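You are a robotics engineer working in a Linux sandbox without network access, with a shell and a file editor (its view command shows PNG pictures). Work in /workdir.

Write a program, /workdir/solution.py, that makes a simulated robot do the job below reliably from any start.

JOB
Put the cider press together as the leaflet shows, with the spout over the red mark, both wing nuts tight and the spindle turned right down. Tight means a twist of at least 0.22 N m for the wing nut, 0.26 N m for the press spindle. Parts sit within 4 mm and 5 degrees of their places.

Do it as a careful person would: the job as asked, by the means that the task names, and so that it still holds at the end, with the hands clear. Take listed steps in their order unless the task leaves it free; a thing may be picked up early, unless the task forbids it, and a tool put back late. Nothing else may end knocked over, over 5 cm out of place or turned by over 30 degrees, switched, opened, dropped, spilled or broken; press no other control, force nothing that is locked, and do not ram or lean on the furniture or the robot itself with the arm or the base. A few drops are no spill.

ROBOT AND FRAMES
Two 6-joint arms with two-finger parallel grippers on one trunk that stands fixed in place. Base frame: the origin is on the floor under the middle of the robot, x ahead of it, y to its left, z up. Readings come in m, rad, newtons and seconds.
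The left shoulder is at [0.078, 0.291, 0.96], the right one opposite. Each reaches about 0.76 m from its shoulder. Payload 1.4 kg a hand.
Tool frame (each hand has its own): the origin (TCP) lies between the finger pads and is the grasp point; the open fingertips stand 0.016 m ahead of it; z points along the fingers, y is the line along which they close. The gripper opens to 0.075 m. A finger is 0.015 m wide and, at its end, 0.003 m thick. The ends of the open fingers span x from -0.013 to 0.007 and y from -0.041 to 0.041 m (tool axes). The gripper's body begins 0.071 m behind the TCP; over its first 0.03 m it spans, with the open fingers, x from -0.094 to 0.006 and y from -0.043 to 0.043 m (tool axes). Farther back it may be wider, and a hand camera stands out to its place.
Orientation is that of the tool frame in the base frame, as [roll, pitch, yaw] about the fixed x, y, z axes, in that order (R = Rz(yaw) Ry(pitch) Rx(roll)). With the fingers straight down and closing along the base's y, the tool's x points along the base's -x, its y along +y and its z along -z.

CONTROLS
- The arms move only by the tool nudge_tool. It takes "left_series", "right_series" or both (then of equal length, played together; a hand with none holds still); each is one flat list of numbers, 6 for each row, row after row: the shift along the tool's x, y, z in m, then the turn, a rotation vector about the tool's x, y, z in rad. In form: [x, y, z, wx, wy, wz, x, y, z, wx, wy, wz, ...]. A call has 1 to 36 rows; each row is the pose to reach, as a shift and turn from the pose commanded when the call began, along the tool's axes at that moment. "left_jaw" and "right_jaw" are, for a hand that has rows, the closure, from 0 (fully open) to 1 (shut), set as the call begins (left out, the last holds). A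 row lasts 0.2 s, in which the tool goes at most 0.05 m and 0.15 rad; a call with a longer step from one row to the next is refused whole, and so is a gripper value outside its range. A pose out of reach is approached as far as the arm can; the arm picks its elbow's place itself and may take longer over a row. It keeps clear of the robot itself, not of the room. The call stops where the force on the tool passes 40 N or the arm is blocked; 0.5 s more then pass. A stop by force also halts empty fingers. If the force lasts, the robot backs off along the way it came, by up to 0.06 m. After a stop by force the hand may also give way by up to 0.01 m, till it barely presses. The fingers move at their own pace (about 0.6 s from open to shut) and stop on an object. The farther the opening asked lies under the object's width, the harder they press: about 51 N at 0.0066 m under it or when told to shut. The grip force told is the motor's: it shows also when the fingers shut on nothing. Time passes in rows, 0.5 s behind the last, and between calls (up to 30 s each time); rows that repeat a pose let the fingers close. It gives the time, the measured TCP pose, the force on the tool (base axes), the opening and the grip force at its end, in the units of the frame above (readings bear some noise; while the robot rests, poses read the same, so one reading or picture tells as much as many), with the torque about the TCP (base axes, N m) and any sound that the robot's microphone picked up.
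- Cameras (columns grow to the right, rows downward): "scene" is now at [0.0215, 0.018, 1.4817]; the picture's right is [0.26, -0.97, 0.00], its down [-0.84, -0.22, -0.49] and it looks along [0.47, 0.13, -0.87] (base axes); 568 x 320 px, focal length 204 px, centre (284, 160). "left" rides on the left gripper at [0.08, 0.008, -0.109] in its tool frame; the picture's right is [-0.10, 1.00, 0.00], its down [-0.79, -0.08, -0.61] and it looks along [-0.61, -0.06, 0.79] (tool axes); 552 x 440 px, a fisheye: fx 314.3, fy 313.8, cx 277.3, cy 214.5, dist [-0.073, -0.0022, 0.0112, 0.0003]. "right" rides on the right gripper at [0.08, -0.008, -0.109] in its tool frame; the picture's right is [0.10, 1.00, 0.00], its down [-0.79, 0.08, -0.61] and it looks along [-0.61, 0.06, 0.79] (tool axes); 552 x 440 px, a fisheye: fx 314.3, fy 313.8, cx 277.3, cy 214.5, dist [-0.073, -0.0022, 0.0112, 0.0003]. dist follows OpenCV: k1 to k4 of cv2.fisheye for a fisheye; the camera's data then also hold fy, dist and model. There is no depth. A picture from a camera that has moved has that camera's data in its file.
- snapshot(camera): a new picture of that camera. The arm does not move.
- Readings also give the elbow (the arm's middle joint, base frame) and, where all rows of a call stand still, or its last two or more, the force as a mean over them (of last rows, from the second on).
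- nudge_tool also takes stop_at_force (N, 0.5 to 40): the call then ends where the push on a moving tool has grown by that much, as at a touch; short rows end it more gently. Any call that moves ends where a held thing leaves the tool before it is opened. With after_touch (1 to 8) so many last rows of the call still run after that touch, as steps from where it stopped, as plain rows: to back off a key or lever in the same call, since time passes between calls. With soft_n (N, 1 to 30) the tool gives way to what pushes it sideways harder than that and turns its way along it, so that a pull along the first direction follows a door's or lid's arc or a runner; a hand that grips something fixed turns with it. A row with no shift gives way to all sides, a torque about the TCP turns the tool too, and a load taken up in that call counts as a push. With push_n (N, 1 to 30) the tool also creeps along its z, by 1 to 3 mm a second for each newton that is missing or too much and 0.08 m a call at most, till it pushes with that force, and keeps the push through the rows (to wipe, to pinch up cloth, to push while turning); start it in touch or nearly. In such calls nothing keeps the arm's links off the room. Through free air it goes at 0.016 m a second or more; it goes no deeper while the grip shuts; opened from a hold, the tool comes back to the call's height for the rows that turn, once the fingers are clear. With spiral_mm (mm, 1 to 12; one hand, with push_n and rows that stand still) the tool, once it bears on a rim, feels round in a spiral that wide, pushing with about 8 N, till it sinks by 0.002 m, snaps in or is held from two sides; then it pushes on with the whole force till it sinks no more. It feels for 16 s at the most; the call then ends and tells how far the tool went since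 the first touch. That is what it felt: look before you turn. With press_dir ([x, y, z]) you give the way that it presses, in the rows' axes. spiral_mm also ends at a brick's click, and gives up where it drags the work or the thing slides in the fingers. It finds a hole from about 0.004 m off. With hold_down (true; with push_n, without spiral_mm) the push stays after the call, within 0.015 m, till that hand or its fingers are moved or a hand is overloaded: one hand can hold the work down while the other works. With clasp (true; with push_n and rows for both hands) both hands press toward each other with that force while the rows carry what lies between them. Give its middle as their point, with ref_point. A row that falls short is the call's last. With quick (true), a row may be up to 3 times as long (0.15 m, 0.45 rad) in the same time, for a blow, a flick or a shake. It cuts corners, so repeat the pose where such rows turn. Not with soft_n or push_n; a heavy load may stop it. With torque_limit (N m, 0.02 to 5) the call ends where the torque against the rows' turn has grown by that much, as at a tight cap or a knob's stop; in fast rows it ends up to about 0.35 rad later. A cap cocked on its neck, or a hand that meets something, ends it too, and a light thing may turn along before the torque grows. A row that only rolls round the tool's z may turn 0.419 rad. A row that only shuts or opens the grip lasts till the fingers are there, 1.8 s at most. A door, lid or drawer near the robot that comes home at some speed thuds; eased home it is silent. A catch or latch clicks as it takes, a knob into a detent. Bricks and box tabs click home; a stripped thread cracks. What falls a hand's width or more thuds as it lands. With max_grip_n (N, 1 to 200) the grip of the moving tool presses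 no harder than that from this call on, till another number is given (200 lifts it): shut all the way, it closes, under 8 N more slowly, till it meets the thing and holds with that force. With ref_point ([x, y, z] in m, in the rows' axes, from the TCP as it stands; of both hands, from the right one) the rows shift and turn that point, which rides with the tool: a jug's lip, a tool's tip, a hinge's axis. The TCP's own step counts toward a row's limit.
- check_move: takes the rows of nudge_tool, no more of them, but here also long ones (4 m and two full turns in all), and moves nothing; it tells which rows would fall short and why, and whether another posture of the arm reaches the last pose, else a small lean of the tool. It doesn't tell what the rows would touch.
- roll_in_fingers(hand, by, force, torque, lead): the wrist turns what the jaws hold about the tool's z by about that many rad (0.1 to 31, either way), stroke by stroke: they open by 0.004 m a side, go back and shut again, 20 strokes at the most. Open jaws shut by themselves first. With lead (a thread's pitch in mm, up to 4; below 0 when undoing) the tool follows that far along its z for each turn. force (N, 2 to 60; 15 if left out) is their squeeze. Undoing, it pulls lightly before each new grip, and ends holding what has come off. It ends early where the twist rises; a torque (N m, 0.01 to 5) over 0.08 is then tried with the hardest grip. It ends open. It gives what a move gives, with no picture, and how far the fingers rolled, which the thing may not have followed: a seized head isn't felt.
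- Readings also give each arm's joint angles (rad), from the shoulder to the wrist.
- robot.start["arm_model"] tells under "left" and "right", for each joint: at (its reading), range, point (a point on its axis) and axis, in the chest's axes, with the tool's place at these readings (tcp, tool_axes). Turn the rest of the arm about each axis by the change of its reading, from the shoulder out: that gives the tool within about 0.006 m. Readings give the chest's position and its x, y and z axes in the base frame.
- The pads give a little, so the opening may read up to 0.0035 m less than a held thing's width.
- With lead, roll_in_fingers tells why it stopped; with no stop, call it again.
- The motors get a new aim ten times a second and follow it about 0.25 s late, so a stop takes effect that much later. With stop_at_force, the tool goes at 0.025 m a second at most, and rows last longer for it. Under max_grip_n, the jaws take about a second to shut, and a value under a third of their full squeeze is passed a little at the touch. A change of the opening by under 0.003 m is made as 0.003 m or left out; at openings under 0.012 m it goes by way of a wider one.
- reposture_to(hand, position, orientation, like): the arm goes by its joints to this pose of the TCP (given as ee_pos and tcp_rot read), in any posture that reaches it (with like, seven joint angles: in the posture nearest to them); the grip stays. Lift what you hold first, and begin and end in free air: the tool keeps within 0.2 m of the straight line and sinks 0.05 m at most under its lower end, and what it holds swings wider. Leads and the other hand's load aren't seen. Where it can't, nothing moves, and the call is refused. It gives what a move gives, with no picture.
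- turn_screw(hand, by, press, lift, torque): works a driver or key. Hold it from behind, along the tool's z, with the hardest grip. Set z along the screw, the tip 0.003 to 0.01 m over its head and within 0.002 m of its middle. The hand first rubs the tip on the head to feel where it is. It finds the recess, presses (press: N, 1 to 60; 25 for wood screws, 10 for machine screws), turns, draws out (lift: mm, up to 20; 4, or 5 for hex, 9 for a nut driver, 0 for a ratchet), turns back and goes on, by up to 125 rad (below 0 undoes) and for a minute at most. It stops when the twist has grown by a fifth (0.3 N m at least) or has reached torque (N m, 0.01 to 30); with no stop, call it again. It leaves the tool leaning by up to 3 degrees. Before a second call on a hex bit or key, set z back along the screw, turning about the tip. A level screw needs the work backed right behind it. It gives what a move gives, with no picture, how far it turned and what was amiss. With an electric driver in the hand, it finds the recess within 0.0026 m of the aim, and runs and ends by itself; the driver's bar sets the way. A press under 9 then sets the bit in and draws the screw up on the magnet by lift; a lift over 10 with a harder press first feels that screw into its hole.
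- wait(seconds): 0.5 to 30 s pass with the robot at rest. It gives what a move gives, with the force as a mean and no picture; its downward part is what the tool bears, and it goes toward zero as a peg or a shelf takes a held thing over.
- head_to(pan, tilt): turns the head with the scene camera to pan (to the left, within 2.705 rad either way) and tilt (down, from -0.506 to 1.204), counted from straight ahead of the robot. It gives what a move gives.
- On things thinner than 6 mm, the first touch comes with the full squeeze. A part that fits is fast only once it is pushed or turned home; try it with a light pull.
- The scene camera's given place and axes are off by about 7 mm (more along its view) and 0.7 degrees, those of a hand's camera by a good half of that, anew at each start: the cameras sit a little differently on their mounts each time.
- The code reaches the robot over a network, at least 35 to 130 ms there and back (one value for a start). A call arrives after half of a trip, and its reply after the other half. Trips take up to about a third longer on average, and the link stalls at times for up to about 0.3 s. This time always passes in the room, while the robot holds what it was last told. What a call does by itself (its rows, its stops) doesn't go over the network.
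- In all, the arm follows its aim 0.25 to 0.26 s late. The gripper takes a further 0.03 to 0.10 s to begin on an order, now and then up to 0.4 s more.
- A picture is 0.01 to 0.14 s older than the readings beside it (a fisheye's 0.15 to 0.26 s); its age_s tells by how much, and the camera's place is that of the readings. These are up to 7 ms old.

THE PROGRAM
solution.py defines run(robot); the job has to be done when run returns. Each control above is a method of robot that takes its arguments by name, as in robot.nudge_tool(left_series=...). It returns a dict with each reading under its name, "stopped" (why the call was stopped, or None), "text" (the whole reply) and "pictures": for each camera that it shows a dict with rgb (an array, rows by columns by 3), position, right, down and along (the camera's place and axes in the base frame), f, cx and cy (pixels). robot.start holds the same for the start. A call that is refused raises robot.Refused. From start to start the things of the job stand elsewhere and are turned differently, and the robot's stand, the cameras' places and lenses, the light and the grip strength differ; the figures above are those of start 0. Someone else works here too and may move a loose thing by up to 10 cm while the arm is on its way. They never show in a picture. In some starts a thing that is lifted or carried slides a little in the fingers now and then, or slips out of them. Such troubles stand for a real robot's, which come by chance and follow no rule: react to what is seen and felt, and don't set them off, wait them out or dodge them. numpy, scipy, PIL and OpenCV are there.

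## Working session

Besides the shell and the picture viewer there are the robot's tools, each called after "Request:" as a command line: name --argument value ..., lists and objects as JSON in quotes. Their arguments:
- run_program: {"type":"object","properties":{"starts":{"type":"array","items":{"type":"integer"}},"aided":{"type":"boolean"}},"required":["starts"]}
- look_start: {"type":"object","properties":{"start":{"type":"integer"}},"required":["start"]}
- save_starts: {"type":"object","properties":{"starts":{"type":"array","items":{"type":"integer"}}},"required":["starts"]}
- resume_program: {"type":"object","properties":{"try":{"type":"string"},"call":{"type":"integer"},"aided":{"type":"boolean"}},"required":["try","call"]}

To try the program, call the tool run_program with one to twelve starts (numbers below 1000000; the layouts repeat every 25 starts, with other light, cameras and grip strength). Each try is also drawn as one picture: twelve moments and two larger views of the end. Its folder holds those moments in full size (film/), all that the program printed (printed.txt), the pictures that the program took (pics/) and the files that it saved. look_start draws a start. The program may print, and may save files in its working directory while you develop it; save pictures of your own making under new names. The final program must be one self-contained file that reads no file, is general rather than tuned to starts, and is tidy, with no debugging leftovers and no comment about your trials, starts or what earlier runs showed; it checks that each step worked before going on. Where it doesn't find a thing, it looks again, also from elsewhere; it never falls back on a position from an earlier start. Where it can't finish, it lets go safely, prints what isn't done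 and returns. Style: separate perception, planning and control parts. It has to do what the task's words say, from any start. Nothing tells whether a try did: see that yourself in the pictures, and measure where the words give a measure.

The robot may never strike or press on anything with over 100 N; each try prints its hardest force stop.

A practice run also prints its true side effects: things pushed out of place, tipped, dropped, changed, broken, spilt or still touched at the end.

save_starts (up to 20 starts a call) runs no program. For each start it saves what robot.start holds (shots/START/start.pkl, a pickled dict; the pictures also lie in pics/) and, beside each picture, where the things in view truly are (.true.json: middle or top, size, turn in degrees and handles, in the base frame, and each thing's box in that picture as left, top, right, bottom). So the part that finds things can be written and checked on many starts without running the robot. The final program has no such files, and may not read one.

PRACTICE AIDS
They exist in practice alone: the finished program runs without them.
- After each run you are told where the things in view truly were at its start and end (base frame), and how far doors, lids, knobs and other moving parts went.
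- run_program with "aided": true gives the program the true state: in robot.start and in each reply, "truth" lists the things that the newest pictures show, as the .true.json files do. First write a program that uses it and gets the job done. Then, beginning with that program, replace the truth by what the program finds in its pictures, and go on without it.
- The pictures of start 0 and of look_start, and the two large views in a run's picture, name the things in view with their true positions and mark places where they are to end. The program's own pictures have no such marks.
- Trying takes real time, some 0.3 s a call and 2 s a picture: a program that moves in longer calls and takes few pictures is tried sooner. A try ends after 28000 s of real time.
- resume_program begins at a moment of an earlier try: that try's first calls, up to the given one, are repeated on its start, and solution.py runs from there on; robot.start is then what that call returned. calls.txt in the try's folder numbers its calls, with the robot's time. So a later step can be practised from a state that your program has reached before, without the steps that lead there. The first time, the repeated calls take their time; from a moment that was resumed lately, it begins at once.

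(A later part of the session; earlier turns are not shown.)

```bash
cd /workdir && cat src/00_geometry.py src/10_models.py
```

```text
import functools
import itertools
from collections import namedtuple

import cv2
import numpy as np
from scipy.spatial import ConvexHull, cKDTree
from scipy.spatial.transform import Rotation

TABLE = 0.74
EX, EY, EZ = np.eye(3)
DEG = np.pi / 180


class Trouble(Exception):
    """A step didn't work out. The things named with it are no longer where they were thought to be."""

    def __init__(self, what, *lost):
        super().__init__(what)
        self.lost = lost


# ======================================================================== geometry
# Poses are 4 x 4 matrices; all helpers also take stacks of them.

def pose(R=np.eye(3), p=(0, 0, 0)):
    R, p = np.asarray(R), np.asarray(p)
    T = np.zeros(np.broadcast_shapes(R.shape[:-2], p.shape[:-1]) + (4, 4))
    T[..., :3, :3], T[..., :3, 3], T[..., 3, 3] = R, p, 1
    return T


def shift(x=0.0, y=0.0, z=0.0):
    return pose(p=np.stack(np.broadcast_arrays(x, y, z), -1))


def rotation(vector):
    vector = np.array(vector, float)
    return Rotation.from_rotvec(vector.reshape(-1, 3)).as_matrix().reshape(vector.shape + (3,))


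def turn(axis, angle):
    return pose(rotation(np.multiply.outer(angle, axis)))


def upright(x, y, z, yaw):
    return shift(x, y, z) @ turn(EZ, yaw)


def inv(T):
    R = np.swapaxes(T[..., :3, :3], -1, -2)
    return pose(R, -(R @ T[..., :3, 3:])[..., 0])


def from_twist(v):
    v = np.asarray(v, float)
    return pose(rotation(v[..., 3:]), v[..., :3])


def to_twist(T):
    w = Rotation.from_matrix(T[..., :3, :3].reshape(-1, 3, 3)).as_rotvec()
    return np.concatenate([T[..., :3, 3], w.reshape(T.shape[:-2] + (3,))], -1)


def adjoint(T):
    R = T[:3, :3]
    return np.block([[R, np.cross(T[:3, 3], R.T).T], [np.zeros((3, 3)), R]])


def apply(T, X):
    moved = np.asarray(X) @ np.swapaxes(T[..., :3, :3], -1, -2)
    return moved + (T[:3, 3] if T.ndim == 2 else T[..., None, :3, 3])


def norm(v):
    return np.sqrt((np.asarray(v) ** 2).sum(-1))


def unit(v):
    return v / (norm(v)[..., None] + 1e-12)


def wrap(angle, period=2 * np.pi):
    return (angle + period / 2) % period - period / 2


def yaw_of(T):
    return np.arctan2(T[..., 1, 0], T[..., 0, 0])


def tilt_of(T):
    return np.arccos(np.clip(T[..., 2, 2], -1, 1))


def between(A, B, share):
    """Poses on the straight way from A to B."""
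    return A @ from_twist(np.multiply.outer(share, to_twist(inv(A) @ B)))


def gap(A, B):
    """The distance and the angle between two poses."""
    twist = to_twist(inv(A) @ B)
    return norm(twist[..., :3]), norm(twist[..., 3:])


def matrix_root(covariance):
    values, vectors = np.linalg.eigh(covariance)
    return vectors * np.sqrt(np.maximum(values, 0))


class Shape:
    """A rigid model: edges to match in pictures, and solids that hide things and stand in the way."""

    def __init__(self, spacing):
        self.spacing = spacing
        self.samples = np.zeros((0, 4, 3))      # point, tangent and the normals of the two faces
        self.hulls, self.cylinders = [], []

    def _add(self, *columns):
        self.samples = np.vstack([self.samples, np.stack(np.broadcast_arrays(*columns), 1)])

    def _steps(self, length):
        count = max(2, int(round(length / self.spacing)))
        return (np.arange(count) + 0.5) / count

    def line(self, a, b, n1, n2=None):
        a, b = np.asarray(a, float), np.asarray(b, float)
        self._add(a + self._steps(norm(b - a))[:, None] * (b - a), unit(b - a), n1, n1 if n2 is None else n2)

    def circle(self, radius, z, up=1, out=0, at=np.eye(4), span=(0, 2 * np.pi)):
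        """An edge between a face that looks up (1) or down (-1) and one that looks out (1) or in (-1); 0 for none."""
        a = span[0] + self._steps(max(radius * (span[1] - span[0]), 10 * self.spacing)) * (span[1] - span[0])
        radial = np.stack([np.cos(a), np.sin(a), 0 * a], 1)
        n1, n2 = (up * EZ if up else out * radial), (out * radial if out else up * EZ)
        R = at[:3, :3].T
        self._add(apply(at, radius * radial + z * EZ), np.cross(EZ, radial) @ R, n1 @ R, n2 @ R)

    def hull(self, points, edges=True):
        hull = ConvexHull(points)
        self.hulls.append(np.unique(hull.equations.round(7), axis=0))
        normals = hull.equations[:, :3]
        for i, neighbours in enumerate(hull.neighbors if edges else []):
            for corner, j in enumerate(neighbours):
                if j > i and normals[i] @ normals[j] < 0.95:
                    self.line(*hull.points[np.delete(hull.simplices[i], corner)], normals[i], normals[j])

    def prism(self, polygon, z0, z1, at=np.eye(4), edges=True):
        self.hull(apply(at, [(x, y, z) for x, y in polygon for z in (z0, z1)]), edges)

    def box(self, length, width, z0, z1, at=np.eye(4), edges=True):
        self.prism([(i * length / 2, j * width / 2) for i in (-1, 1) for j in (-1, 1)], z0, z1, at, edges)

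    def cylinder(self, radius, z0, z1, at=np.eye(4), bore=0.0, ends=(True, True), outline=True):
        self.cylinders.append((at, inv(at), radius, z0, z1, bore, outline))
        for z, up, shown in zip((z0, z1), (-1, 1), ends):
            if shown:
                self.circle(radius, z, up, 1, at)
            if shown and bore:
                self.circle(bore, z, up, 0, at)

    def edges(self, eye):
        """Points and tangents of the edges that face the eye."""
        X, tangent, n1, n2 = self.samples.transpose(1, 0, 2)
        view = unit(eye - X)
        facing = np.maximum((view * n1).sum(1), (view * n2).sum(1)) > 0.05
        points, tangents = [X[facing]], [tangent[facing]]
        for at, back, radius, z0, z1, _, outline in self.cylinders:
            e = apply(back, eye)
            if outline and norm(e[:2]) > 1.2 * radius:
                z = z0 + self._steps(z1 - z0) * (z1 - z0)
                for a in np.arctan2(e[1], e[0]) + np.array([-1, 1]) * np.arccos(radius / norm(e[:2])):
                    points.append(apply(at, radius * np.array([np.cos(a), np.sin(a), 0]) + z[:, None] * EZ))
                    tangents.append(np.tile(at[:3, 2], (len(z), 1)))
        return np.vstack(points), np.vstack(tangents)

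    def hides(self, eye, X, grow=-0.0003):
        """Which of the points lie behind or inside a solid, with the solids grown by that much."""
        hidden = np.zeros(len(X), bool)
        with np.errstate(divide="ignore", invalid="ignore"):
            for planes in self.hulls:
                rate = (X - eye) @ planes[:, :3].T
                t = (grow - planes[:, :3] @ eye - planes[:, 3]) / rate
                enter, leave = np.where(rate < 0, t, 0).max(1), np.where(rate >= 0, t, 1).min(1)
                hidden |= (enter < leave) & (enter < 1)
            for at, back, radius, z0, z1, bore, _ in self.cylinders:
                e, d = apply(back, eye), (X - eye) @ at[:3, :3]
                a, b, c = (d[:, :2] ** 2).sum(1), d[:, :2] @ e[:2], e[:2] @ e[:2]
                ta, tb = (z0 - grow - e[2]) / d[:, 2], (z1 + grow - e[2]) / d[:, 2]
                root = np.sqrt(b * b - a * (c - (radius + grow) ** 2))
                enter = np.maximum(np.maximum(np.minimum(ta, tb), (-b - root) / a), 0)
                leave = np.minimum(np.minimum(np.maximum(ta, tb), (-b + root) / a), 1)
                hit = enter < leave
                if bore:
                    hit &= np.maximum(*(a * t * t + 2 * b * t + c for t in (enter, leave))) > (bore - grow) ** 2
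                hidden |= hit
        return hidden

    def distance(self, X):
        """How far the points are from the solids, at the least; negative inside."""
        least = np.full(len(X), np.inf)
        for planes in self.hulls:
            least = np.minimum(least, (planes[:, :3] @ X.T + planes[:, 3:]).max(0))
        for _, back, radius, z0, z1, bore, _ in self.cylinders:
            P = apply(back, X)
            side, end = np.maximum(r - radius, bore - r if bore else -1), np.maximum(P[:, 2] - z1, z0 - P[:, 2])
            least = np.minimum(least, np.where((side > 0) & (end > 0), np.hypot(side, end), np.maximum(side, end)))
        return least

    def apart(self, T):
        """How far the model's edges get from all its edges when it is moved so; a symmetry counts for nothing."""
        return cKDTree(self.samples[:, 0]).query(apply(T, self.samples[:, 0]))[0].max()

    def finish(self):
        """Notes the model's extent."""
        points = self.samples[:, 0]
        self.middle = (points.min(0) + points.max(0)) / 2
        self.radius = norm(points - self.middle).max() + 0.002
        sparse = points[np.unique((points / (self.radius / 8)).round(), axis=0, return_index=True)[1]]
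        self.bulk = np.vstack([sparse, self.middle + (sparse[::3] - self.middle) * [0.5, 0.5, 1]])
        self.marks = points[[f(points[:, axis]) for axis in range(3) for f in (np.argmin, np.argmax)]]
        return self


# ======================================================================== models
# Each part has its origin in the middle of its underside, with z up.

BASE_TOP, ROD_X, SHOULDER, ROD_TOP = 0.026, 0.102, 0.182, 0.208
PAN_FLOOR, PAN_RIM, PAN_TOP = 0.004, 0.0763, 0.024
BASKET_RIM, PULP, BASKET_TOP = 0.051, 0.072, 0.090
RIB_Y, BOARD_TOP = 0.020, 0.032
RECESS, BLOCK_TOP, PAD_TOP, BEAM_TOP = 0.016, 0.022, 0.022, 0.018
HUB_FOOT, BAR_Z, SPINDLE_TOP = 0.058, 0.071, 0.082


def frame_shape():
    """The rods stand on the x axis; the red mark is at the -y edge."""
    S = Shape(0.004)
    S.box(0.25, 0.1756, 0, BASE_TOP - 0.0008)
    S.spacing = 0.002
    for s in (-1, 1):
        at = shift(s * ROD_X)
        S.prism([(0.0122 * np.cos(a), 0.0122 * np.sin(a)) for a in np.arange(6) * np.pi / 3], BASE_TOP, 0.030, at)
        S.cylinder(0.0068, 0.030, SHOULDER, at, ends=(False, True))
        S.cylinder(0.004, SHOULDER, ROD_TOP - 0.0014, at, ends=(False, True))
        for t in (-1, 1):
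            S.cylinder(0.0042, BASE_TOP, BASE_TOP + 0.0045, shift(s * 0.0592, t * 0.0592), ends=(False, True))
        S.line((s * 0.016, -0.0878, BASE_TOP), (s * 0.016, -0.0726, BASE_TOP), EZ)
    S.line((-0.016, -0.0726, BASE_TOP), (0.016, -0.0726, BASE_TOP), EZ)
    return S


def pan_shape():
    """The spout points along -y."""
    S = Shape(0.005)
    S.cylinder(0.0778, 0, PAN_TOP, bore=0.0747)
    S.cylinder(0.0747, 0, PAN_FLOOR, ends=(False, False), outline=False)
    S.circle(0.0747, PAN_FLOOR, 0, -1)
    S.spacing = 0.0015
    for a in np.pi / 4 + np.arange(4) * np.pi / 2:
        S.box(0.0072, 0.008, PAN_FLOOR, 0.0112, turn(EZ, a) @ shift(0.0614))
    S.cylinder(0.0063, 0.078, 0.110, shift(z=0.0085) @ turn(EX, np.pi / 2), ends=(False, True))
    return S


def basket_shape():
    S = Shape(0.004)
    S.cylinder(0.0545, 0, BASKET_TOP - 0.0004, bore=0.0473)
    S.cylinder(0.0473, 0, PULP, ends=(False, False), outline=False)
    S.circle(0.0473, PULP - 0.002, 0, -1)
    for z0, z1 in ((0.0127, 0.0217), (0.059, 0.068)):
        S.cylinder(0.0561, z0, z1, bore=0.0545)
    return S


def board_shape():
    """The origin is the middle of the whole round; the board lies on the +y side of it."""
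    S = Shape(0.002)
    radius, gap, top = 0.0452, 0.0012, 0.0137
    a0 = np.arcsin(gap / radius)
    x = radius * np.cos(a0)
    S.prism([(radius * np.cos(a), radius * np.sin(a)) for a in np.linspace(a0, np.pi - a0, 13)], 0, top, edges=False)
    for z, s in ((0, -1), (top, 1)):
        S.circle(radius, z, s, 1, span=(a0, np.pi - a0))
        S.line((-x, gap, z), (x, gap, z), s * EZ, -EY)
        S.line((s * x, gap, 0), (s * x, gap, top), s * EX, -EY)
    S.box(0.0557, 0.0116, top, BOARD_TOP - 0.0003, shift(0, RIB_Y))
    return S


def block_shape():
    S = Shape(0.002)
    S.box(0.0438, 0.0718, 0, BLOCK_TOP - 0.0003)
    S.circle(0.0163, BLOCK_TOP - 0.0003)
    return S


def pad_shape():
    S = Shape(0.0015)
    S.cylinder(0.0148, 0.0022, 0.0197)
    S.circle(0.0129, PAD_TOP)
    return S


def beam_shape():
    S = Shape(0.004)
    S.box(0.24, 0.0317, 0, BEAM_TOP - 0.0003)
    S.spacing = 0.0015
    for x, radius in ((-ROD_X, 0.0045), (ROD_X, 0.0045), (0, 0.0117), (0, 0.0072)):
        S.circle(radius, BEAM_TOP - 0.0003, at=shift(x))
    return S


def nut_shape():
    """The wings lie along x."""
    S = Shape(0.001)
    S.cylinder(0.0089, 0, 0.0098)
    S.circle(0.0041, 0.0098)
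    wing = [(0.0062, 0.002), (0.0089, 0.002), (0.0199, 0.0112), (0.0199, 0.0198), (0.012, 0.0198), (0.0062, 0.0098)]
    for s in (-1, 1):
        S.prism([(s * x, z) for x, z in wing], -0.0025, 0.0025, turn(EX, np.pi / 2))
    return S


def spindle_shape():
    """The origin is the tip; the bar lies along x."""
    S = Shape(0.0015)
    S.cylinder(0.0067, 0.001, HUB_FOOT, ends=(True, False))
    S.spacing = 0.001
    S.cylinder(0.0128, HUB_FOOT, SPINDLE_TOP - 0.0018)
    S.circle(0.0108, SPINDLE_TOP)
    S.spacing = 0.0015
    for s in (-1, 1):
        S.cylinder(0.0045, 0.013, 0.038, shift(z=BAR_Z) @ turn(EY, s * np.pi / 2), ends=(False, True))
    return S


def rest_shape():
    S = Shape(0.003)
    S.box(0.09, 0.06, 0, 0.0338)
    S.circle(0.0074, 0.0338)
    return S


def leaflet_shape():
    """The origin is the middle of the sheet's foot; the sheet leans back along +y."""
    S = Shape(0.008)
    corners = np.array([(-0.21, 0, 0.002), (0.21, 0, 0.002), (0.21, 0.154, 0.265), (-0.21, 0.154, 0.265)])
    for a, b in zip(corners, np.roll(corners, 1, 0)):
        S.line(a, b, unit(np.array([0, -0.265, 0.154])))
    S.hull(np.vstack([corners, [(-0.21, 0.193, 0), (0.21, 0.193, 0)]]), edges=False)
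    return S


def platform_shape():
    """The plate that carries the robot's arms, and its mast, in the base frame."""
    S = Shape(0.008)
    front, side, top = 0.166, 0.445, 0.845
    S.box(0.4, 2 * side, TABLE, top, shift(front - 0.2), edges=False)
    S.cylinder(0.05, top, 1.35, shift(-0.03), ends=(False, False), outline=False)
    S.line((front, -side, top), (front, side, top), EZ)
    S.spacing = 0.002
    for s in (-1, 1):
        S.line((0.11, s * side, top), (front, s * side, top), EZ)
    return S


SHAPES = {kind: make().finish() for kind, make in dict(
    frame=frame_shape, pan=pan_shape, basket=basket_shape, board=board_shape, block=block_shape, pad=pad_shape,
    beam=beam_shape, nut=nut_shape, spindle=spindle_shape, rest=rest_shape, leaflet=leaflet_shape,
    platform=platform_shape).items()}
VESSELS = ("pan", "basket")

# The colours that a part shows at some of its points.
PAINT = dict(
    frame=[("red", [(x, -0.08, BASE_TOP) for x in (-0.008, 0, 0.008)]),
           ("wood", [(x, y, BASE_TOP) for x in (-0.1, 0.1) for y in (-0.06, -0.04, 0.04, 0.06)])],
    pan=[("grey", [(x, y, PAN_FLOOR) for x in (-0.03, 0.03) for y in (-0.03, 0.03)])],
    basket=[("wood", [(x, y, PULP) for x in (-0.02, 0.02) for y in (-0.02, 0.02)])],
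    board=[("wood", [(x, y, 0.01) for x in (-0.02, 0, 0.02) for y in (0.01, 0.03)])],
    block=[("wood", [(x, y, 0.011) for x in (-0.012, 0.012) for y in (-0.025, 0, 0.025)])],
    pad=[("grey", [(x, y, 0.011) for x in (-0.006, 0.006) for y in (-0.006, 0.006)])],
    beam=[("red", [(x, 0, 0.009) for x in (-0.08, -0.06, -0.04, 0.04, 0.06, 0.08)])],
    nut=[("grey", [(-0.015, 0, 0.014), (-0.007, 0, 0.006), (0, 0, 0.005), (0.007, 0, 0.006), (0.015, 0, 0.014)])],
    spindle=[("red", [(x, y, BAR_Z) for x in (-0.004, 0.004) for y in (-0.004, 0.004)])],
    rest=[("wood", [(x, y, 0.025) for x in (-0.03, 0.03) for y in (-0.015, 0.015)])],
    leaflet=[("grey", [(x, 0.154 * t, 0.265 * t) for x in np.linspace(-0.2, 0.2, 9) for t in (0.1, 0.5, 0.9)])])

# The share of its edges that a picture shows of a part that is clearly there.
CLEARLY = dict(frame=0.52, pan=0.42, basket=0.48, board=0.57, block=0.62, pad=0.58, beam=0.6, nut=0.42, spindle=0.42,
               rest=0.62, leaflet=0.6)

# How a part may lie on the table, other than upright.
TIPPED = dict(spindle=[turn(EX, 84 * DEG)])


def lies_of(kind):
    """The poses in which a part can lie on the plane z = 0, with its middle over the origin."""
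    shape = SHAPES[kind]
    return [shift(*-apply(T, shape.middle)[:2], -min(apply(T, shape.samples[:, 0])[:, 2].min(), 0)) @ T
            for T in [np.eye(4)] + TIPPED.get(kind, [])]


def round_pinches(count, radius, z, width):
    axes = [np.array([np.cos(a), np.sin(a), 0]) for a in np.arange(count) * (2 if radius else 1) * np.pi / count]
    return [(radius * axis + z * EZ, axis, width, 0) for axis in axes]


# Where a part can be pinched: the point, the line along which the fingers close, the width, and a penalty.
PINCHES = dict(
    pan=round_pinches(24, PAN_RIM, 0.016, 0.003),
    basket=round_pinches(20, BASKET_RIM, 0.082, 0.007),
    board=[((x, RIB_Y, 0.024), EY, 0.012, 15 * abs(x)) for x in (-0.018, -0.009, 0, 0.009, 0.018)]
    + [((0, RIB_Y, 0.026), EX, 0.056, 0.5)],
    block=[((0, y, 0.012), EX, 0.044, 15 * abs(y)) for y in (-0.02, -0.01, 0, 0.01, 0.02)],
    pad=round_pinches(12, 0, 0.013, 0.03),
    beam=[((x, 0, 0.009), EY, 0.032, 20 * abs(x)) for x in np.arange(-4, 5) * 0.015],
    nut=[((0, 0, 0.0055), rotation(a * EZ) @ EY, 0.018, abs(a)) for a in np.arange(-2, 3) * 0.25]
    + [((0, 0, 0.015), EX, 0.04, 0.2)],
    spindle=[((0, 0, SPINDLE_TOP - 0.009), EY, 0.026, 0)]
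    + [((0, 0, z), rotation(a * EZ) @ EX, 0.014, 0.6 - 8 * z) for z in (0.028, 0.038, 0.048) for a in np.arange(-3, 4) * 0.2]
    + [((x, 0, BAR_Z), rotation(a * EX) @ EZ, 0.009, 2.5) for x in (-0.028, 0.028) for a in np.arange(-3, 4) * 0.2],
    rest=[((x, 0, 0.024), EY, 0.06, 10 * abs(x)) for x in (-0.02, 0, 0.02)])

# How a screw is turned: the pitch, the height over the table at which it is home, and the pinches across its axis,
# each with the fingers' yaw, the height of their lowest corner, how far above that they bear, and the width.
Thread = namedtuple("Thread", "pitch home twists")
THREADS = dict(
    nut=Thread(0.00125, SHOULDER + BEAM_TOP, [(np.pi / 2, 0.009, 0.0065, 0.04)]
               + [(yaw, 0.0035, 0.0045, 0.018) for yaw in np.arange(-2, 3) * 0.17]),
    spindle=Thread(0.005, 0.172, [(yaw, 0.071, 0.006, 0.026) for yaw in np.arange(-3, 4) * 0.17]))

OPEN = 0.075
PAD_CORNERS = np.array([(-0.0314, 0, -0.018), (-0.0139, 0, 0.008), (-0.0052, 0, 0.016), (0.0053, 0, 0.016), (0.0053, 0, -0.018)])


def finger_outline(side, eye):
    """The open fingers as the hand's camera sees them."""
    S = Shape(0.0015)
    inner = list(PAD_CORNERS[:4]) + [(0.0053, 0.0027, 0.016)]
    for finger, thickness in ((-1, (0.0066, 0.0128, 0.0215, 0.0252)), (1, (0.007, 0.0133, 0.022, 0.0268))):
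        outer = [(0.0032, y, z) for y, z in zip(thickness, (0, -0.02, -0.04, -0.052))]
        points = (np.array(inner + outer) + OPEN / 2 * EY) * [1, finger if side == "right" else -finger, 1]
            S.line(a, b, unit(eye - a))
    return S.finish()


def gripper_shape(opening):
    S = Shape(0.01)
    waist = [(-0.02, 0, 0), (0.0055, 0, 0), (0.004, 0.007, 0), (-0.02, 0.005, 0)]
    tip = [(x, y, 0.016) for x in (-0.0052, 0.0053) for y in (0, 0.003)] + [(-0.0139, 0, 0.008)]
    root = [(-0.07, 0, -0.065), (0.006, 0, -0.065), (0.004, 0.023, -0.04), (0.004, 0.029, -0.065), (-0.07, 0.027, -0.065)]
    for s, points in itertools.product((-1, 1), (waist + tip, waist + root)):
        S.hull((np.array(points) + opening / 2 * EY) * [1, s, 1], edges=False)
    S.box(0.1, 0.13, -0.2, -0.055, shift(-0.044), edges=False)
    return S


def hand_balls():
    """Balls that fill the shut hand: x, y, z in the tool's axes, radius, and the share of the opening that adds to y."""
    finger = [(0.0138, 0.0022, (-0.004, 0.003)), (0.007, 0.003, (-0.011, -0.004, 0.003)),
              (-0.003, 0.004, (-0.018, -0.008, 0.002)), (-0.014, 0.006, (-0.024, -0.012, 0)),
              (-0.028, 0.009, (-0.032, -0.017, -0.003)), (-0.044, 0.012, (-0.047, -0.026, -0.006)),
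              (-0.058, 0.014, (-0.064, -0.036, -0.008)), (-0.072, 0.016, (-0.088, -0.05, -0.008))]
    balls = [(x, s * r, z, r, s / 2) for z, r, xs in finger for x in xs for s in (-1, 1)]
    balls += [(x, y, -0.092, 0.02, 0) for x in (-0.08, -0.044, -0.008) for y in (-0.032, 0, 0.032)]
    balls += [(-0.083, 0, -0.108, 0.024, 0), (-0.044, 0, -0.125, 0.035, 0), (-0.044, 0, -0.166, 0.04, 0)]
    balls += [(x, 0, -0.128, 0.014, 0) for x in (0.005, 0.03, 0.055)] + [(0.088, 0, -0.12, 0.025, 0)]
    return np.array(balls)


HAND_BALLS = hand_balls()


class Kinematics:
    """One arm: the ideal chain of its readings, and the true one, whose faults are learnt from pictures."""

    LOW = np.array([-2.583, -1.536, 0.035, -1.536, 0.035, -2.059])
    HIGH = np.array([3.019, 2.059, 3.054, 1.536, 3.107, 2.059])
    MASSES = ((1, 1.47, (0, 0, 0.13)), (2, 0.98, (-0.05, 0, 0.12)), (3, 0.47, (0, 0, 0.055)),
              (4, 0.4, (0, 0, 0)), (5, 0.6, (0.01, 0, 0.07)))
    # joint offsets, joint sag per N m, place of the base, place of the tool, and the slack in the joints
    FAULT_SPREAD = np.r_[0.015, 0.02, 0.025, 0.035, 0.035, 0.045, 0, 0.002, 0.003, 0.01, 0.015, 0.01,
                         [0.004] * 3, 0.012, 0.02, 0.005, [0.0012] * 3, [0.005] * 3,
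                         0.002, 0.0015, 0.002, 0.003, 0.0035, 0.004]
    SLACK = slice(24, 30)

    def __init__(self, side):
        self.sign = 1 if side == "left" else -1
        self.base = np.array([0.06, 0.3 * self.sign, 0.96])
        self.axes = np.array([-self.sign * EZ, EY, EY, EY, -self.sign * EX, -self.sign * EZ])
        self.faults = np.zeros(len(self.FAULT_SPREAD))

    def chain(self, q):
        """The six links' frames and the tool's."""
        angles = np.asarray(q) - [0, 0, 0, 0, np.pi / 2, 0]
        steps = (self.base, (0.02, 0, 0), (0, 0, 0.264), (-0.06, 0, 0.245), (0, 0, 0.0739), (0, 0, 0))
        frames = [np.eye(4)]
        for i, step in enumerate(steps):
            frames.append(frames[-1] @ pose(rotation(angles[..., i, None] * self.axes[i]), step))
        return frames[1:] + [frames[-1] @ shift(0.044, 0, 0.1663)]

    def gravity(self, q):
        frames = self.chain(q)
        weights = [(k, -9.81 * mass * EZ, (frames[k] @ np.r_[centre, 1])[..., :3]) for k, mass, centre in self.MASSES]
        return np.stack([(frames[j][..., :3, :3] @ self.axes[j] * sum(
            np.cross(centre - frames[j][..., :3, 3], force) for k, force, centre in weights if k >= j)).sum(-1)
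            for j in range(6)], -1)

    def true_chain(self, q, faults=None):
        f = self.faults if faults is None else faults
        stand = pose(p=self.base) @ from_twist(f[..., 12:18]) @ pose(p=-self.base)
        frames = self.chain(q + f[..., :6] + f[..., 6:12] * self.gravity(q) + f[..., self.SLACK])
        return [stand @ F for F in frames[:-1]] + [stand @ frames[-1] @ from_twist(f[..., 18:24])]

    def balls(self, q, opening):
        """Centres and radii of balls that fill the hand, the wrist and the forearm, and the tool's pose."""
        frames = self.true_chain(q)
        hand = HAND_BALLS[:, :3] + np.multiply.outer(np.multiply.outer(opening, HAND_BALLS[:, 4]), EY)
        wrist = [(0, 0, 0), (-0.05, 0, 0.03), (-0.062, 0, 0.074)]
        forearm = [(-0.06, 0, z) for z in (0.02, 0.08, 0.14, 0.2)]
        centres = [apply(frames[6], hand), apply(frames[3], wrist), apply(frames[2], forearm)]
        return np.concatenate(centres, -2), np.r_[HAND_BALLS[:, 3], [0.045] * 7], frames[6]

    def ideal_joints(self, T):
        """Joint angles for ideal tool poses, and how far they are from the limits (negative: out of reach)."""
        x, z = T[..., :3, 0], T[..., :3, 2]
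        wrist = T[..., :3, 3] - 0.044 * x - 0.1663 * z - self.base
        bearing = np.arctan2(wrist[..., 1], wrist[..., 0])
        out = np.stack([np.cos(bearing), np.sin(bearing), 0 * bearing], -1)
        pitch = wrap(np.arctan2((z * out).sum(-1), z[..., 2]) - 2.6) + 2.6
        ahead = out * np.cos(pitch)[..., None] - EZ * np.sin(pitch)[..., None]
        u = norm(wrist[..., :2]) - 0.02 - 0.0739 * np.sin(pitch)
        w = wrist[..., 2] - 0.0739 * np.cos(pitch)
        upper, fore = 0.264, np.hypot(0.245, 0.06)
        stretch = (u * u + w * w - upper ** 2 - fore ** 2) / (2 * upper * fore)
        bend = np.arccos(np.clip(stretch, -1, 1))
        shoulder = np.arctan2(u, w) - np.arctan2(fore * np.sin(bend), upper + fore * np.cos(bend))
        elbow = bend + np.arctan2(0.06, 0.245)
        q = np.stack([-self.sign * bearing, shoulder, elbow, pitch - shoulder - elbow,
                      np.arccos(np.clip(-self.sign * (z * np.cross(EZ, out)).sum(-1), -1, 1)),
                      -self.sign * np.arctan2((np.cross(ahead, x) * z).sum(-1), (ahead * x).sum(-1))], -1)
        return q, np.minimum(np.minimum(q - self.LOW, self.HIGH - q).min(-1), 3 * (0.99 - stretch))

    def overhead(self, x, y, z, yaw=None):
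        """The tool at that point, as nearly fingers down as the arm gets it there, its camera looking along yaw."""
        bearing = np.arctan2(y - self.base[1], x - self.base[0])
        roll = 0 if yaw is None else yaw - bearing
        T = upright(x, y, z, bearing) @ turn(EY, -np.arange(90) * DEG) @ turn(EZ, roll) @ turn(EY, np.pi)
        return T[np.argmax(self.joints(T, 1)[1] > 0.1)]

    def joints(self, T, rounds=3):
        """Joint readings at which the tool truly has these poses, and their distance from the limits."""
        aim = T
        for _ in range(rounds):
            q, _ = self.ideal_joints(aim)
            aim = T @ inv(self.true_chain(q)[-1]) @ self.chain(q)[-1]
        return self.ideal_joints(aim)
```

```bash
cd /workdir && cat src/30_planning.py src/40_control.py
```

```text
# ======================================================================== planning

Grasp = namedtuple("Grasp", "pose width opening cost")      # the pose is the tool's, in the part's axes
Move = namedtuple("Move", "side grasp goal final")
HOVER = 0.015                                               # how far above its way in a carried part arrives
LIFT = 0.03                                                 # how far a part is raised before it is carried
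GOOD = 3.0                                                  # a move that costs less is taken without a search for relays
STEP = 10 * DEG                                             # strokes are planned in such steps
LEANS = np.r_[-65:-10:5, -10:10:2.5, 10:36:5] * DEG          # how the hand may lean at a screw
CLEAR = 0.02                                                # how far the fingers rise to get clear of a screw
BACK = 0.04                                                 # how far the hand comes and goes along its fingers
WALL = 0.675                                                # the room is known to be free up to this y


def select(grasps, index):
    return Grasp(*(np.asarray(field)[index] for field in grasps))


def hand_room(shape, tools, opening):
    """How far the hand is from a shape, for tool poses in the shape's axes."""
    centres = apply(tools, HAND_BALLS[:, :3] + np.multiply.outer(np.multiply.outer(opening, HAND_BALLS[:, 4]), EY))
    return (shape.distance(centres.reshape(-1, 3)).reshape(centres.shape[:-1]) - HAND_BALLS[:, 3]).min(-1)


@functools.cache
def grasps_of(kind):
    """All grasps of a kind of part, from every side from which the hand gets at a pinch."""
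    found = []
    for point, axis, width, cost in PINCHES[kind]:
        across = EX if abs(axis[2]) > 0.5 else EZ
        for y, depth in itertools.product((axis, -axis), (0.012, 0.0095, 0.007, 0.003)):
            tools = pose(np.stack([np.cross(y, across), y, across], 1), point) @ turn(EY, np.arange(48) * np.pi / 24)
            tools = tools @ shift(0.0005, 0, -depth)
            opening = min(OPEN, width + 0.016)
            free = hand_room(SHAPES[kind], tools, width + 0.002) > -0.0005
            for back in (0, 0.01, 0.02):
                free &= hand_room(SHAPES[kind], tools @ shift(z=-back), opening) > 0.0015
            found += [(tool, width, opening, cost + 50 * depth) for tool in tools[free]]
    return Grasp(*map(np.array, zip(*found)))


def fingertips(lean, low, bearing):
    """The tool leaning about y, with the pads' lowest corner at that height and the part that bears on the z axis."""
    T = turn(EY, np.pi + lean)
    rim = apply(T, np.linspace(PAD_CORNERS[:-1], PAD_CORNERS[1:], 60).reshape(-1, 3))
    chord = rim[rim[:, 2] < rim[:, 2].min() + bearing, 0]
    return shift(-(chord.min() + chord.max()) / 2, 0, low - rim[:, 2].min()) @ T


@functools.cache
def twists_of(kind):
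    """All grasps by which a screw can be turned."""
    return Grasp(*map(np.array, zip(*[
        (turn(EZ, yaw + flip) @ fingertips(lean, low, bearing), width, width + 0.016, abs(wrap(yaw, np.pi / 2)) - 20 * width)
        for yaw, low, bearing, width in THREADS[kind].twists for flip in (0, np.pi) for lean in LEANS])))


def plumb(T):
    return upright(*T[:3, 3], yaw_of(T))


def screwed(kind, angle):
    """The motion of a screw that is turned clockwise by that angle, in its own axes."""
    return shift(z=-THREADS[kind].pitch * np.asarray(angle) / (2 * np.pi)) @ turn(EZ, -angle)


def seats(world, body):
    """The poses that a part may have in the press, and from how far above them its way is narrow."""
    frame = world["frame"].pose

    def on(base, height, count):
        return upright(*base[:2, 3], TABLE + height, yaw_of(frame) + np.arange(count) * 2 * np.pi / count)

    twins = [other.pose for other in world.all(body.kind) if other.fitted and other is not body]
    floor = BASE_TOP + PAN_FLOOR
    if body.kind == "pan":
        return on(frame, BASE_TOP, 1), 0.008
    if body.kind == "basket":
        return on(frame, floor, 20), 0.008
    if body.kind == "board":
        poses = on(world["basket"].pose, floor + PULP, 2) @ shift(y=0.0005)
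        return (poses[gap(poses, twins[0])[1] > np.pi / 2] if twins else poses), BASKET_TOP - PULP
    if body.kind == "block":
        return on(frame, floor + PULP + BOARD_TOP, 2), 0.0
    if body.kind == "pad":
        return on(world["block"].pose, floor + PULP + BOARD_TOP + RECESS, 24), BLOCK_TOP - RECESS
    if body.kind == "beam":
        return on(frame, SHOULDER, 2), ROD_TOP - SHOULDER
    if body.kind == "spindle":
        return on(world["beam"].pose, SHOULDER + BEAM_TOP - 0.004, 24), 0.004
    rods = [frame @ shift(x) for x in (-ROD_X, ROD_X)]
    return np.vstack([on(rod, ROD_TOP - 0.001, 24) for rod in rods
                      if all(norm((rod - twin)[:2, 3]) > 0.05 for twin in twins)]), 0.001


def nearest_seat(world, body):
    """The seat that the body is nearest to; one that may have any yaw has the body's."""
    poses = seats(world, body)[0]
    distance, angle = gap(poses, body.pose)
    seat = poses[(distance + 0.01 * angle).argmin()]
    return upright(*seat[:3, 3], yaw_of(body.pose)) if len(poses) > 2 else seat


def held_as(body, grasp, count=1):
    """The grasp as the body now sits in the hand, as a list."""
    return Grasp(*(np.array([field] * count) for field in grasp._replace(pose=inv(body.pose))))


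class Planner:
    """Finds grasps, resting places and free ways, from what the world model holds."""

    def __init__(self, world):
        self.world = world
        self.rng = np.random.default_rng(0)

    # ---- room

    def room(self, X, without=(), side=None, sight=0.08):
        """How far each point is from the table, the things, the robot and the other arm; exact up to sight."""
        flat = X.reshape(-1, 3)
        unseen = max([2 * body.shape.middle[2] for body in self.world.bodies if body.pose is None], default=0)
        least = np.minimum(flat[:, 2] - TABLE - unseen, WALL - flat[:, 1])
        sight = np.broadcast_to(sight, X.shape[:-1]).ravel()
        for body in self.world.known():
            if body not in without:
                T = self.world.place_of(body)
                near = norm(flat - apply(T, body.shape.middle)) < body.shape.radius + sight
                if near.any():
                    least[near] = np.minimum(least[near], body.shape.distance(apply(inv(T), flat[near])))
        for other in set(self.world.arms) - {side} if side else ():
            centres, sizes, _ = self.world.arms[other].balls(self.world.joints[other], OPEN)
            for centre, size in zip(centres[sizes > 0.025], sizes[sizes > 0.025]):
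                least = np.minimum(least, norm(flat - centre) - size - 0.07)
        return least.reshape(X.shape[:-1])

    def clearance(self, side, q, opening, load=None):
        """How much room the arm has at these joint angles, with the body that it may hold."""
        centres, radii, tool = self.world.arms[side].balls(q, opening)
        radii = radii + 0.03 * norm(centres - tool[..., None, :3, 3])
        least = (self.room(centres, [load], side, radii + 0.02) - radii).min(-1)
        if load:
            least = np.minimum(least, self.room(apply(tool @ load.pose, load.shape.bulk), [load], side, 0.02).min(-1))
        return least

    def rate(self, side, stations, opening, without, least_ease=1.0):
        """The cost of each series of tool poses; infinite where one is out of reach or touches something."""
        arm, cost = self.world.arms[side], np.full(len(stations), np.inf)
        left = np.flatnonzero(stations[:, 0, 2, 2] < 0.1)
        if len(left):
            left = left[arm.ideal_joints(stations[left])[1].min(1) > -0.04]
        if len(left):
            q, margin = arm.joints(stations[left], 1)
            reached = margin.min(1) > 0.06 * least_ease
            left, q, margin = left[reached], q[reached], margin.min(1)[reached]
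        if len(left):
            centres, radii, tools = arm.balls(q, np.broadcast_to(opening, len(stations))[left, None])
            needed = 0.0007 + 0.05 * np.maximum(norm(centres - tools[..., None, :3, 3]) - 0.02, 0)
            ease = ((self.room(centres, without, None, radii + 0.03) - radii) / needed).min((1, 2))
            lean = np.pi - tilt_of(stations[left, 0])
            cost[left] = np.where(ease > least_ease, 1 / np.minimum(ease, 5) + 0.03 / margin + 0.4 * lean ** 2, np.inf)
        return cost

    # ---- views

    def sight(self, field, cameras, X, hidden=False):
        """How well a hand's camera, with that field of view, sees each point from each of the poses."""
        local = apply(inv(cameras), X)
        steep = np.maximum(cameras[:, 2, 3:] - X[:, 2], 0) / norm(local)
        quality = field.shows(field.project(local)) * np.minimum(0.33 / norm(local), 1) ** 2 * steep
        for row, camera in zip(quality, cameras) if hidden else ():
            for body in self.world.known():
                if body.sure:
                    back, open_to_view = inv(self.world.place_of(body)), np.flatnonzero(row)
                    row[open_to_view] *= ~body.shape.hides(apply(back, camera[:3, 3]), apply(back, X[open_to_view]))
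        return quality

    def viewpoint(self, side, field, X, weights, taken, lowest):
        """The tool pose from which the points are seen best, away from the camera places taken so far, and its worth."""
        arm = self.world.arms[side]
        q = self.rng.uniform([-1.1, -0.6, 0.5, -0.8, 0.9, -1.9], [1.0, 1.1, 2.5, 1.4, 2.2, 1.9], (4000, 6))
        tools = arm.true_chain(q)[-1]
        cameras = tools @ self.world.mounts[side]
        good = (tools[:, 2, 3] > lowest) & (tools[:, 2, 3] < 1.12) & (cameras[:, 2, 2] < -0.3) & (tools[:, 0, 3] > 0.2)
        for place in taken:
            good &= norm(cameras[:, :3, 3] - place) > 0.1
        good = np.flatnonzero(good)
        good = good[self.clearance(side, q[good], OPEN) > 0.018]
        good = good[np.argsort(-self.sight(field, cameras[good], X) @ weights)[:25]]
        worth = self.sight(field, cameras[good], X, hidden=True) @ weights
        return (worth.max(), side, tools[good[worth.argmax()]]) if len(good) else (-1, side, None)

    # ---- grasps and moves

    def rate_grasps(self, side, body, grasps, poses, rise=LIFT, least_ease=1.0):
        """For each pose of the body and each grasp, the cost of taking it up there or of setting it down."""
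        tools = (poses[:, None] @ grasps.pose).reshape(-1, 4, 4)
        stations = np.stack([tools, shift(z=rise) @ tools, tools @ shift(z=-BACK / 2), tools @ shift(z=-BACK)], 1)
        cost = self.rate(side, stations, np.tile(grasps.opening, len(poses)), [body], least_ease)
        return cost.reshape(len(poses), len(grasps.pose))

    def shortlist(self, grasps, cost, count):
        """Good grasps, spread over all that work, and their costs."""
        order = np.argsort(cost + self.rng.uniform(0, 0.7, len(cost)))[:count]
        order = order[np.isfinite(cost[order])]
        return select(grasps, order), cost[order]

    def best_move(self, body, picks, poses, rise):
        """The cheapest way to bring the body to each of the poses: its cost, and the move."""
        costs, moves = np.full(len(poses), np.inf), [None] * len(poses)
        for side, (grasps, cost) in picks.items():
            total = cost + self.rate_grasps(side, body, grasps, poses, rise)
            for i in np.flatnonzero(total.min(1, initial=np.inf) < costs):
                costs[i], moves[i] = total[i].min(), Move(side, select(grasps, total[i].argmin()), poses[i], False)
        return costs, moves

    def free_spots(self, body, count):
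        """Poses in which the body would stand clear of everything, on a part of the table that is surely there."""
        x, y, yaw = self.rng.uniform([0.24, -0.3, -np.pi], [0.6, 0.5, np.pi], (3000, 3)).T
        poses = upright(x, y, TABLE, yaw)
        points = apply(poses, body.shape.bulk) * [1, 1, 0] + (TABLE + 0.012) * EZ
        table = self.world.table()
        inside = (points[..., :2] @ table[:, :2].T + table[:, 2]).max((1, 2)) < 0
        poses, points = poses[inside], points[inside]
        free = np.full(len(poses), 0.04)
        for other in self.world.known():
            if other is not body:
                local = apply(inv(other.pose), points.reshape(-1, 3))
                free = np.minimum(free, other.shape.distance(local).reshape(len(poses), -1).min(1))
        order = np.argsort(-free + self.rng.uniform(0, 0.015, len(free)))
        return poses[order[free[order] > 0.012][:count]]

    def transfer(self, body, goals, rise):
        """The next move of the body: straight to one of the goals, or to a spot from which it gets there."""
        grasps, sides = grasps_of(body.kind), list(self.world.arms)
        here = {side: self.rate_grasps(side, body, grasps, body.pose[None], rise if body.fitted else LIFT)[0]
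                + grasps.cost for side in sides}
        picks = {side: self.shortlist(grasps, here[side], 4000 // len(goals)) for side in sides}
        costs, moves = self.best_move(body, picks, goals, rise)
        best, move = costs.min(), moves[costs.argmin()]
        move = move and move._replace(final=True)
        if best < GOOD or not any(len(cost) for _, cost in picks.values()):
            return move
        picks = {side: self.shortlist(grasps, here[side], 60) for side in sides}
        few = self.rng.permutation(len(grasps.cost))[:12000 // len(goals)]
        there = {side: self.rate_grasps(side, body, select(grasps, few), goals, rise).min(0) + grasps.cost[few]
                 for side in sides}
        onward = {side: self.shortlist(select(grasps, few), there[side], 60) for side in sides}
        spots = self.free_spots(body, 150)
        first, moves = self.best_move(body, picks, spots, LIFT)
        usable = np.flatnonzero(np.isfinite(first))
        second = self.best_move(body, onward, spots[usable], LIFT)[0]
        total = np.minimum(0.3 * first[usable] + second + 0.5, first[usable] + 50)
        return moves[usable[total.argmin()]] if len(usable) and total.min() < best else move

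    def best_place(self, body, grasp, poses, rise):
        """Which of the poses suits the body as it now sits in the hand; None if the hand gets it to none."""
        cost = self.rate_grasps(body.hand, body, held_as(body, grasp), poses, rise, 0.2)[:, 0]
        cost += 0.3 * gap(poses, self.world.place_of(body))[1]
        if body.kind in THREADS:
            cost -= 0.3 * self.runs(body.hand, body, held_as(body, grasp, len(poses)), poses, np.pi / 2)[0]
        return cost.argmin() if np.isfinite(cost).any() else None

    # ---- screws

    def runs(self, side, body, grasps, poses, most, least_ease=1.0):
        """For each grasp of a screw at its pose, how far the hand turns it clockwise, and that stroke's cost."""
        steps, total = np.full(len(grasps.pose), -1), np.zeros(len(grasps.pose))
        left = np.arange(len(steps))
        for step in range(int(most / STEP) + 1):
            tools = (poses @ screwed(body.kind, step * STEP) @ grasps.pose)[left]
            cost = self.rate(side, np.stack([tools, shift(z=CLEAR) @ tools], 1), grasps.opening[left], [body], least_ease)
            left, cost = left[np.isfinite(cost)], cost[np.isfinite(cost)]
            steps[left], total[left] = step, total[left] + cost
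        return steps * STEP, total / np.maximum(steps + 1, 1) + grasps.cost

    def stroke(self, body, most, busy):
        """The best hand, grasp and angle for turning a screw on; the hand that is already busy there is preferred."""
        grasps, found = twists_of(body.kind), []
        for side in self.world.arms:
            runs, costs = self.runs(side, body, grasps, plumb(body.pose), most)
            merit = np.where(runs > 0, 2 * np.log(np.maximum(runs, STEP)) - costs + 2 * (side == busy), -np.inf)
            found.append((merit.max(), side, select(grasps, merit.argmax()), runs[merit.argmax()]))
        if max(found)[0] == -np.inf:
            raise Trouble(f"no hand can turn the {body.kind}")
        return max(found)[1:]


class Route:
    """The search for a way of one arm that is clear of everything. A vessel in the hand stays upright."""

    WEIGHTS = np.array([0.55, 0.55, 0.4, 0.28, 0.2, 0.14])      # about how far the hand moves for each joint's turn

    def __init__(self, planner, side, goal, opening):
        self.planner, self.side, self.opening, self.rng = planner, side, opening, planner.rng
        self.arm, self.load = planner.world.arms[side], planner.world.load(side)
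        self.level = self.load is not None and self.load.kind in VESSELS
        self.ends = np.array([planner.world.joints[side], goal])
        self.end_room = planner.clearance(side, self.ends, opening, self.load)
        self.end_tools = self.arm.true_chain(self.ends)[-1]
        self.berth = 0.016          # the room that the way keeps, once it is away from its ends

    def _way(self, a, b):
        """The free beginning of the straight way from a to b, and whether that is all of it."""
        q = np.linspace(a, b, int(100 * np.abs(b - a) @ self.WEIGHTS) + 3)
        tools = self.arm.true_chain(q)[-1]
        distance, angle = gap(tools[:, None], self.end_tools)
        needed = np.minimum((self.end_room - 0.002 + 7 * self.berth * (distance + 0.1 * angle)).min(1), self.berth)
        good = self.planner.clearance(self.side, q, self.opening, self.load) > needed
        if self.level:
            good &= tilt_of(tools @ self.load.pose) < tilt_of(self.end_tools @ self.load.pose).max() + 0.2
        return (q[1:], True) if good[1:].all() else (q[1:max(1, good[1:].argmin() - 1)], False)

    def _waypoints(self, count):
        share = np.clip(self.rng.uniform(-0.6, 1.6, count), 0, 1)[:, None]
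        q = self.ends[0] + share * (self.ends[1] - self.ends[0])
        scale = self.rng.uniform(0.1, 1, (count, 1))
        if self.level:
            poses = self.arm.true_chain(q)[-1] @ self.load.pose
            moved = poses[:, :3, 3] + scale * (self.rng.normal(0, 0.08, (count, 3)) + [0, 0, 0.1])
            yaw = yaw_of(poses) + scale[:, 0] ** 2 * self.rng.normal(0, 1.2, count)
            q, margin = self.arm.joints(upright(*moved.T, yaw) @ inv(self.load.pose), 1)
        else:
            q = q + scale * (self.rng.normal(0, [0.25, 0.25, 0.25, 0.3, 0.25, 0.3], (count, 6)) - [0, 0.2, 0.1, 0, 0, 0])
            margin = self.arm.ideal_joints(self.arm.chain(q)[-1])[1]
        q = q[margin > 0.03]
        return q[self.planner.clearance(self.side, q, self.opening, self.load) > self.berth / 2]

    def _grow(self, tree, target):
        """Extends the nearest path of the tree toward the target."""
        path = min(tree, key=lambda path: np.abs(path[-1] - target) @ self.WEIGHTS)
        way, whole = self._way(path[-1], target)
        if len(way):
            tree.append(np.vstack([path, way]))
        return np.vstack([path, way]), whole

    def _shorten(self, path):
        for _ in range(25):
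            i, j = np.sort(np.clip(self.rng.integers(-len(path) // 4, len(path) * 5 // 4, 2), 0, len(path) - 1))
            way, whole = self._way(path[i], path[j])
            if whole and len(way) < j - i:
                path = np.vstack([path[:i + 1], way, path[j + 1:]])
        return path

    def find(self):
        """Closely spaced joint angles from here to the goal. Where no wide way is found, a narrower one will do."""
        trees = [[self.ends[:1]], [self.ends[1:]]]
        for self.berth, count in ((0.016, 120), (0.01, 300), (0.006, 1500)):
            way, whole = self._way(*self.ends)
            if whole:
                return way
            for i, waypoint in enumerate(self._waypoints(count * (1 + 2 * self.level))):
                one, _ = self._grow(trees[i % 2], waypoint)
                other, whole = self._grow(trees[1 - i % 2], one[-1])
                if whole:
                    path = np.vstack([one, other[-2::-1]])
                    return self._shorten(path[::-1] if i % 2 else path)[1:]
        raise Trouble(f"no free way for the {self.side} arm")


# ======================================================================== control

class Hand:
    """One arm with its gripper and camera. Poses are true ones, unless they are called readings or aims."""

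    def __init__(self, robot, world, side):
        self.robot, self.world, self.side = robot, world, side
        self.arm = world.arms[side]
        self._read(robot.start)
        self.aim = self.reading
        self.field = Picture(robot.start["pictures"][side])     # later marks what the camera sees past the open fingers
        self.nominal_mount = inv(self.reading) @ self.field.given

    @property
    def tool(self):
        return self.world.tool(self.side)

    @property
    def joints(self):
        return self.world.joints[self.side]

    def _read(self, reply):
        def value(name):
            return np.array(reply[f"{self.side}_{name}"], float)

        self.reply = reply
        self.reading = pose(Rotation.from_euler("xyz", value("tcp_rot")).as_matrix(), value("ee_pos"))
        self.force, self.moment, self.opening = value("force"), value("moment"), float(value("gripper_width"))
        self.world.arm_moved(self.side, self.arm.ideal_joints(self.reading)[0], self.opening)

    def readings_for(self, T):
        q, margin = self.arm.joints(T)
        if np.min(margin) < 0:
            raise Trouble(f"a pose is out of the {self.side} arm's reach")
        return self.arm.chain(q)[-1]

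    def send(self, aims, opening=None, **options):
        """Runs through the aims, one a row. Returns why the robot stopped, or None."""
        if opening is not None:
            options[f"{self.side}_jaw"] = float(np.clip(1 - opening / OPEN, 0, 1))
        for first in range(0, len(aims), 36):
            part = np.asarray(aims[first:first + 36])
            options[f"{self.side}_series"] = to_twist(inv(self.aim) @ part).ravel().tolist()
            try:
                self._read(self.robot.nudge_tool(**options))
            except self.robot.Refused as refusal:
                raise Trouble(f"a move was refused: {refusal}") from None
            distance, angle = gap(part[-1], self.reading)
            astray = distance > 0.025 or angle > 0.3
            self.aim = self.reading if self.reply["stopped"] or astray else part[-1]
            load = self.world.load(self.side)
            if load and ("left the tool" in (self.reply["stopped"] or "") or self.opening < load.width - 0.008):
                self.world.put(load, self.world.place_of(load), np.zeros(6))
                raise Trouble(f"the {load.kind} slipped out of the fingers", load)
            if self.reply["stopped"] or astray:
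                return self.reply["stopped"] or "the arm fell short"
        return None

    def paced(self, aims, speed, rests=1):
        """Picks rows from closely spaced aims: at most that many m a row, with a gentle start and end."""
        aims = np.concatenate([self.aim[None], aims])
        distance, angle = gap(aims[:-1], aims[1:])
        progress = np.r_[0, np.cumsum(np.maximum(distance / speed, angle / min(4 * speed, 0.12)))]
        count = int(np.ceil(progress[-1])) + (progress[-1] > 0.4) or 1
        steps = np.minimum(np.minimum(np.arange(count), np.arange(count)[::-1]) + 1, 2)
        rows = []
        for at in np.cumsum(steps) / steps.sum() * progress[-1]:
            i = min(np.searchsorted(progress, at, "right"), len(aims) - 1)
            rows.append(between(aims[i - 1], aims[i], min(1, (at - progress[i - 1]) / (progress[i] - progress[i - 1] + 1e-12))))
        return rows + [aims[-1]] * rests

    def travel(self, path, speed=0.04, opening=None):
        """Goes through closely spaced joint angles in free air."""
        stopped = self.send(self.paced(self.arm.chain(path)[-1], speed), opening)
        if stopped:
            raise Trouble(f"the {self.side} arm was stopped on its way: {stopped}")
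        self.trim()

    def trim(self):
        """In free air, what the reading is off the aim is partly sag or drift; this takes it into account."""
        self.aim = between(self.aim, self.reading, 0.6)

    def follow(self, poses, speed, **options):
        """Goes through closely spaced poses. Returns why the robot stopped, or None."""
        return self.send(self.paced(self.readings_for(poses), speed), **options)

    def slide(self, T, speed=0.01, **options):
        """Goes straight to a pose. Returns why the robot stopped, or None."""
        aims = between(self.aim, self.readings_for(T), np.linspace(0, 1, 11)[1:])
        return self.send(self.paced(aims, speed), **options)

    def glide(self, T, speed=0.015, tolerance=np.inf, about=(0, 0, 0)):
        """Goes straight to a pose through free air, and corrects until a point of the tool is near enough."""
        for _ in range(3):
            stopped = self.slide(T, speed)
            miss = norm(apply(self.tool, about) - apply(T, about))
            if stopped or miss > tolerance + 0.005:
                raise Trouble(f"the {self.side} hand met something")
            self.trim()
            if miss < tolerance:
                break

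    def grip(self, opening):
        self.send([self.aim], opening)

    def back_off(self, *ways):
        """Goes by the first of these shifts that is within reach, or by as much of it as is."""
        for share, way in itertools.product((1, 0.6, 0.3), ways):
            T = pose(p=share * way) @ self.tool
            if self.arm.joints(T)[1] > 0.01:
                self.slide(T, 0.012)
                return self.trim()

    def look(self):
        picture = Picture(self.robot.snapshot(camera=self.side)["pictures"][self.side])
        self.reading = picture.given @ inv(self.nominal_mount)
        self.world.arm_moved(self.side, self.arm.ideal_joints(self.reading)[0], self.opening)
        return picture

    def learn_mount(self, pictures):
        mount = self.world.mounts[self.side] = find_mount(self.side, self.nominal_mount, [self.field] + pictures)
        self.field.leave_out(gripper_shape(OPEN), mount, 0.0015)
        self.field.usable = cv2.erode(self.field.usable.astype(np.uint8), np.ones((35, 35))) > 0
```

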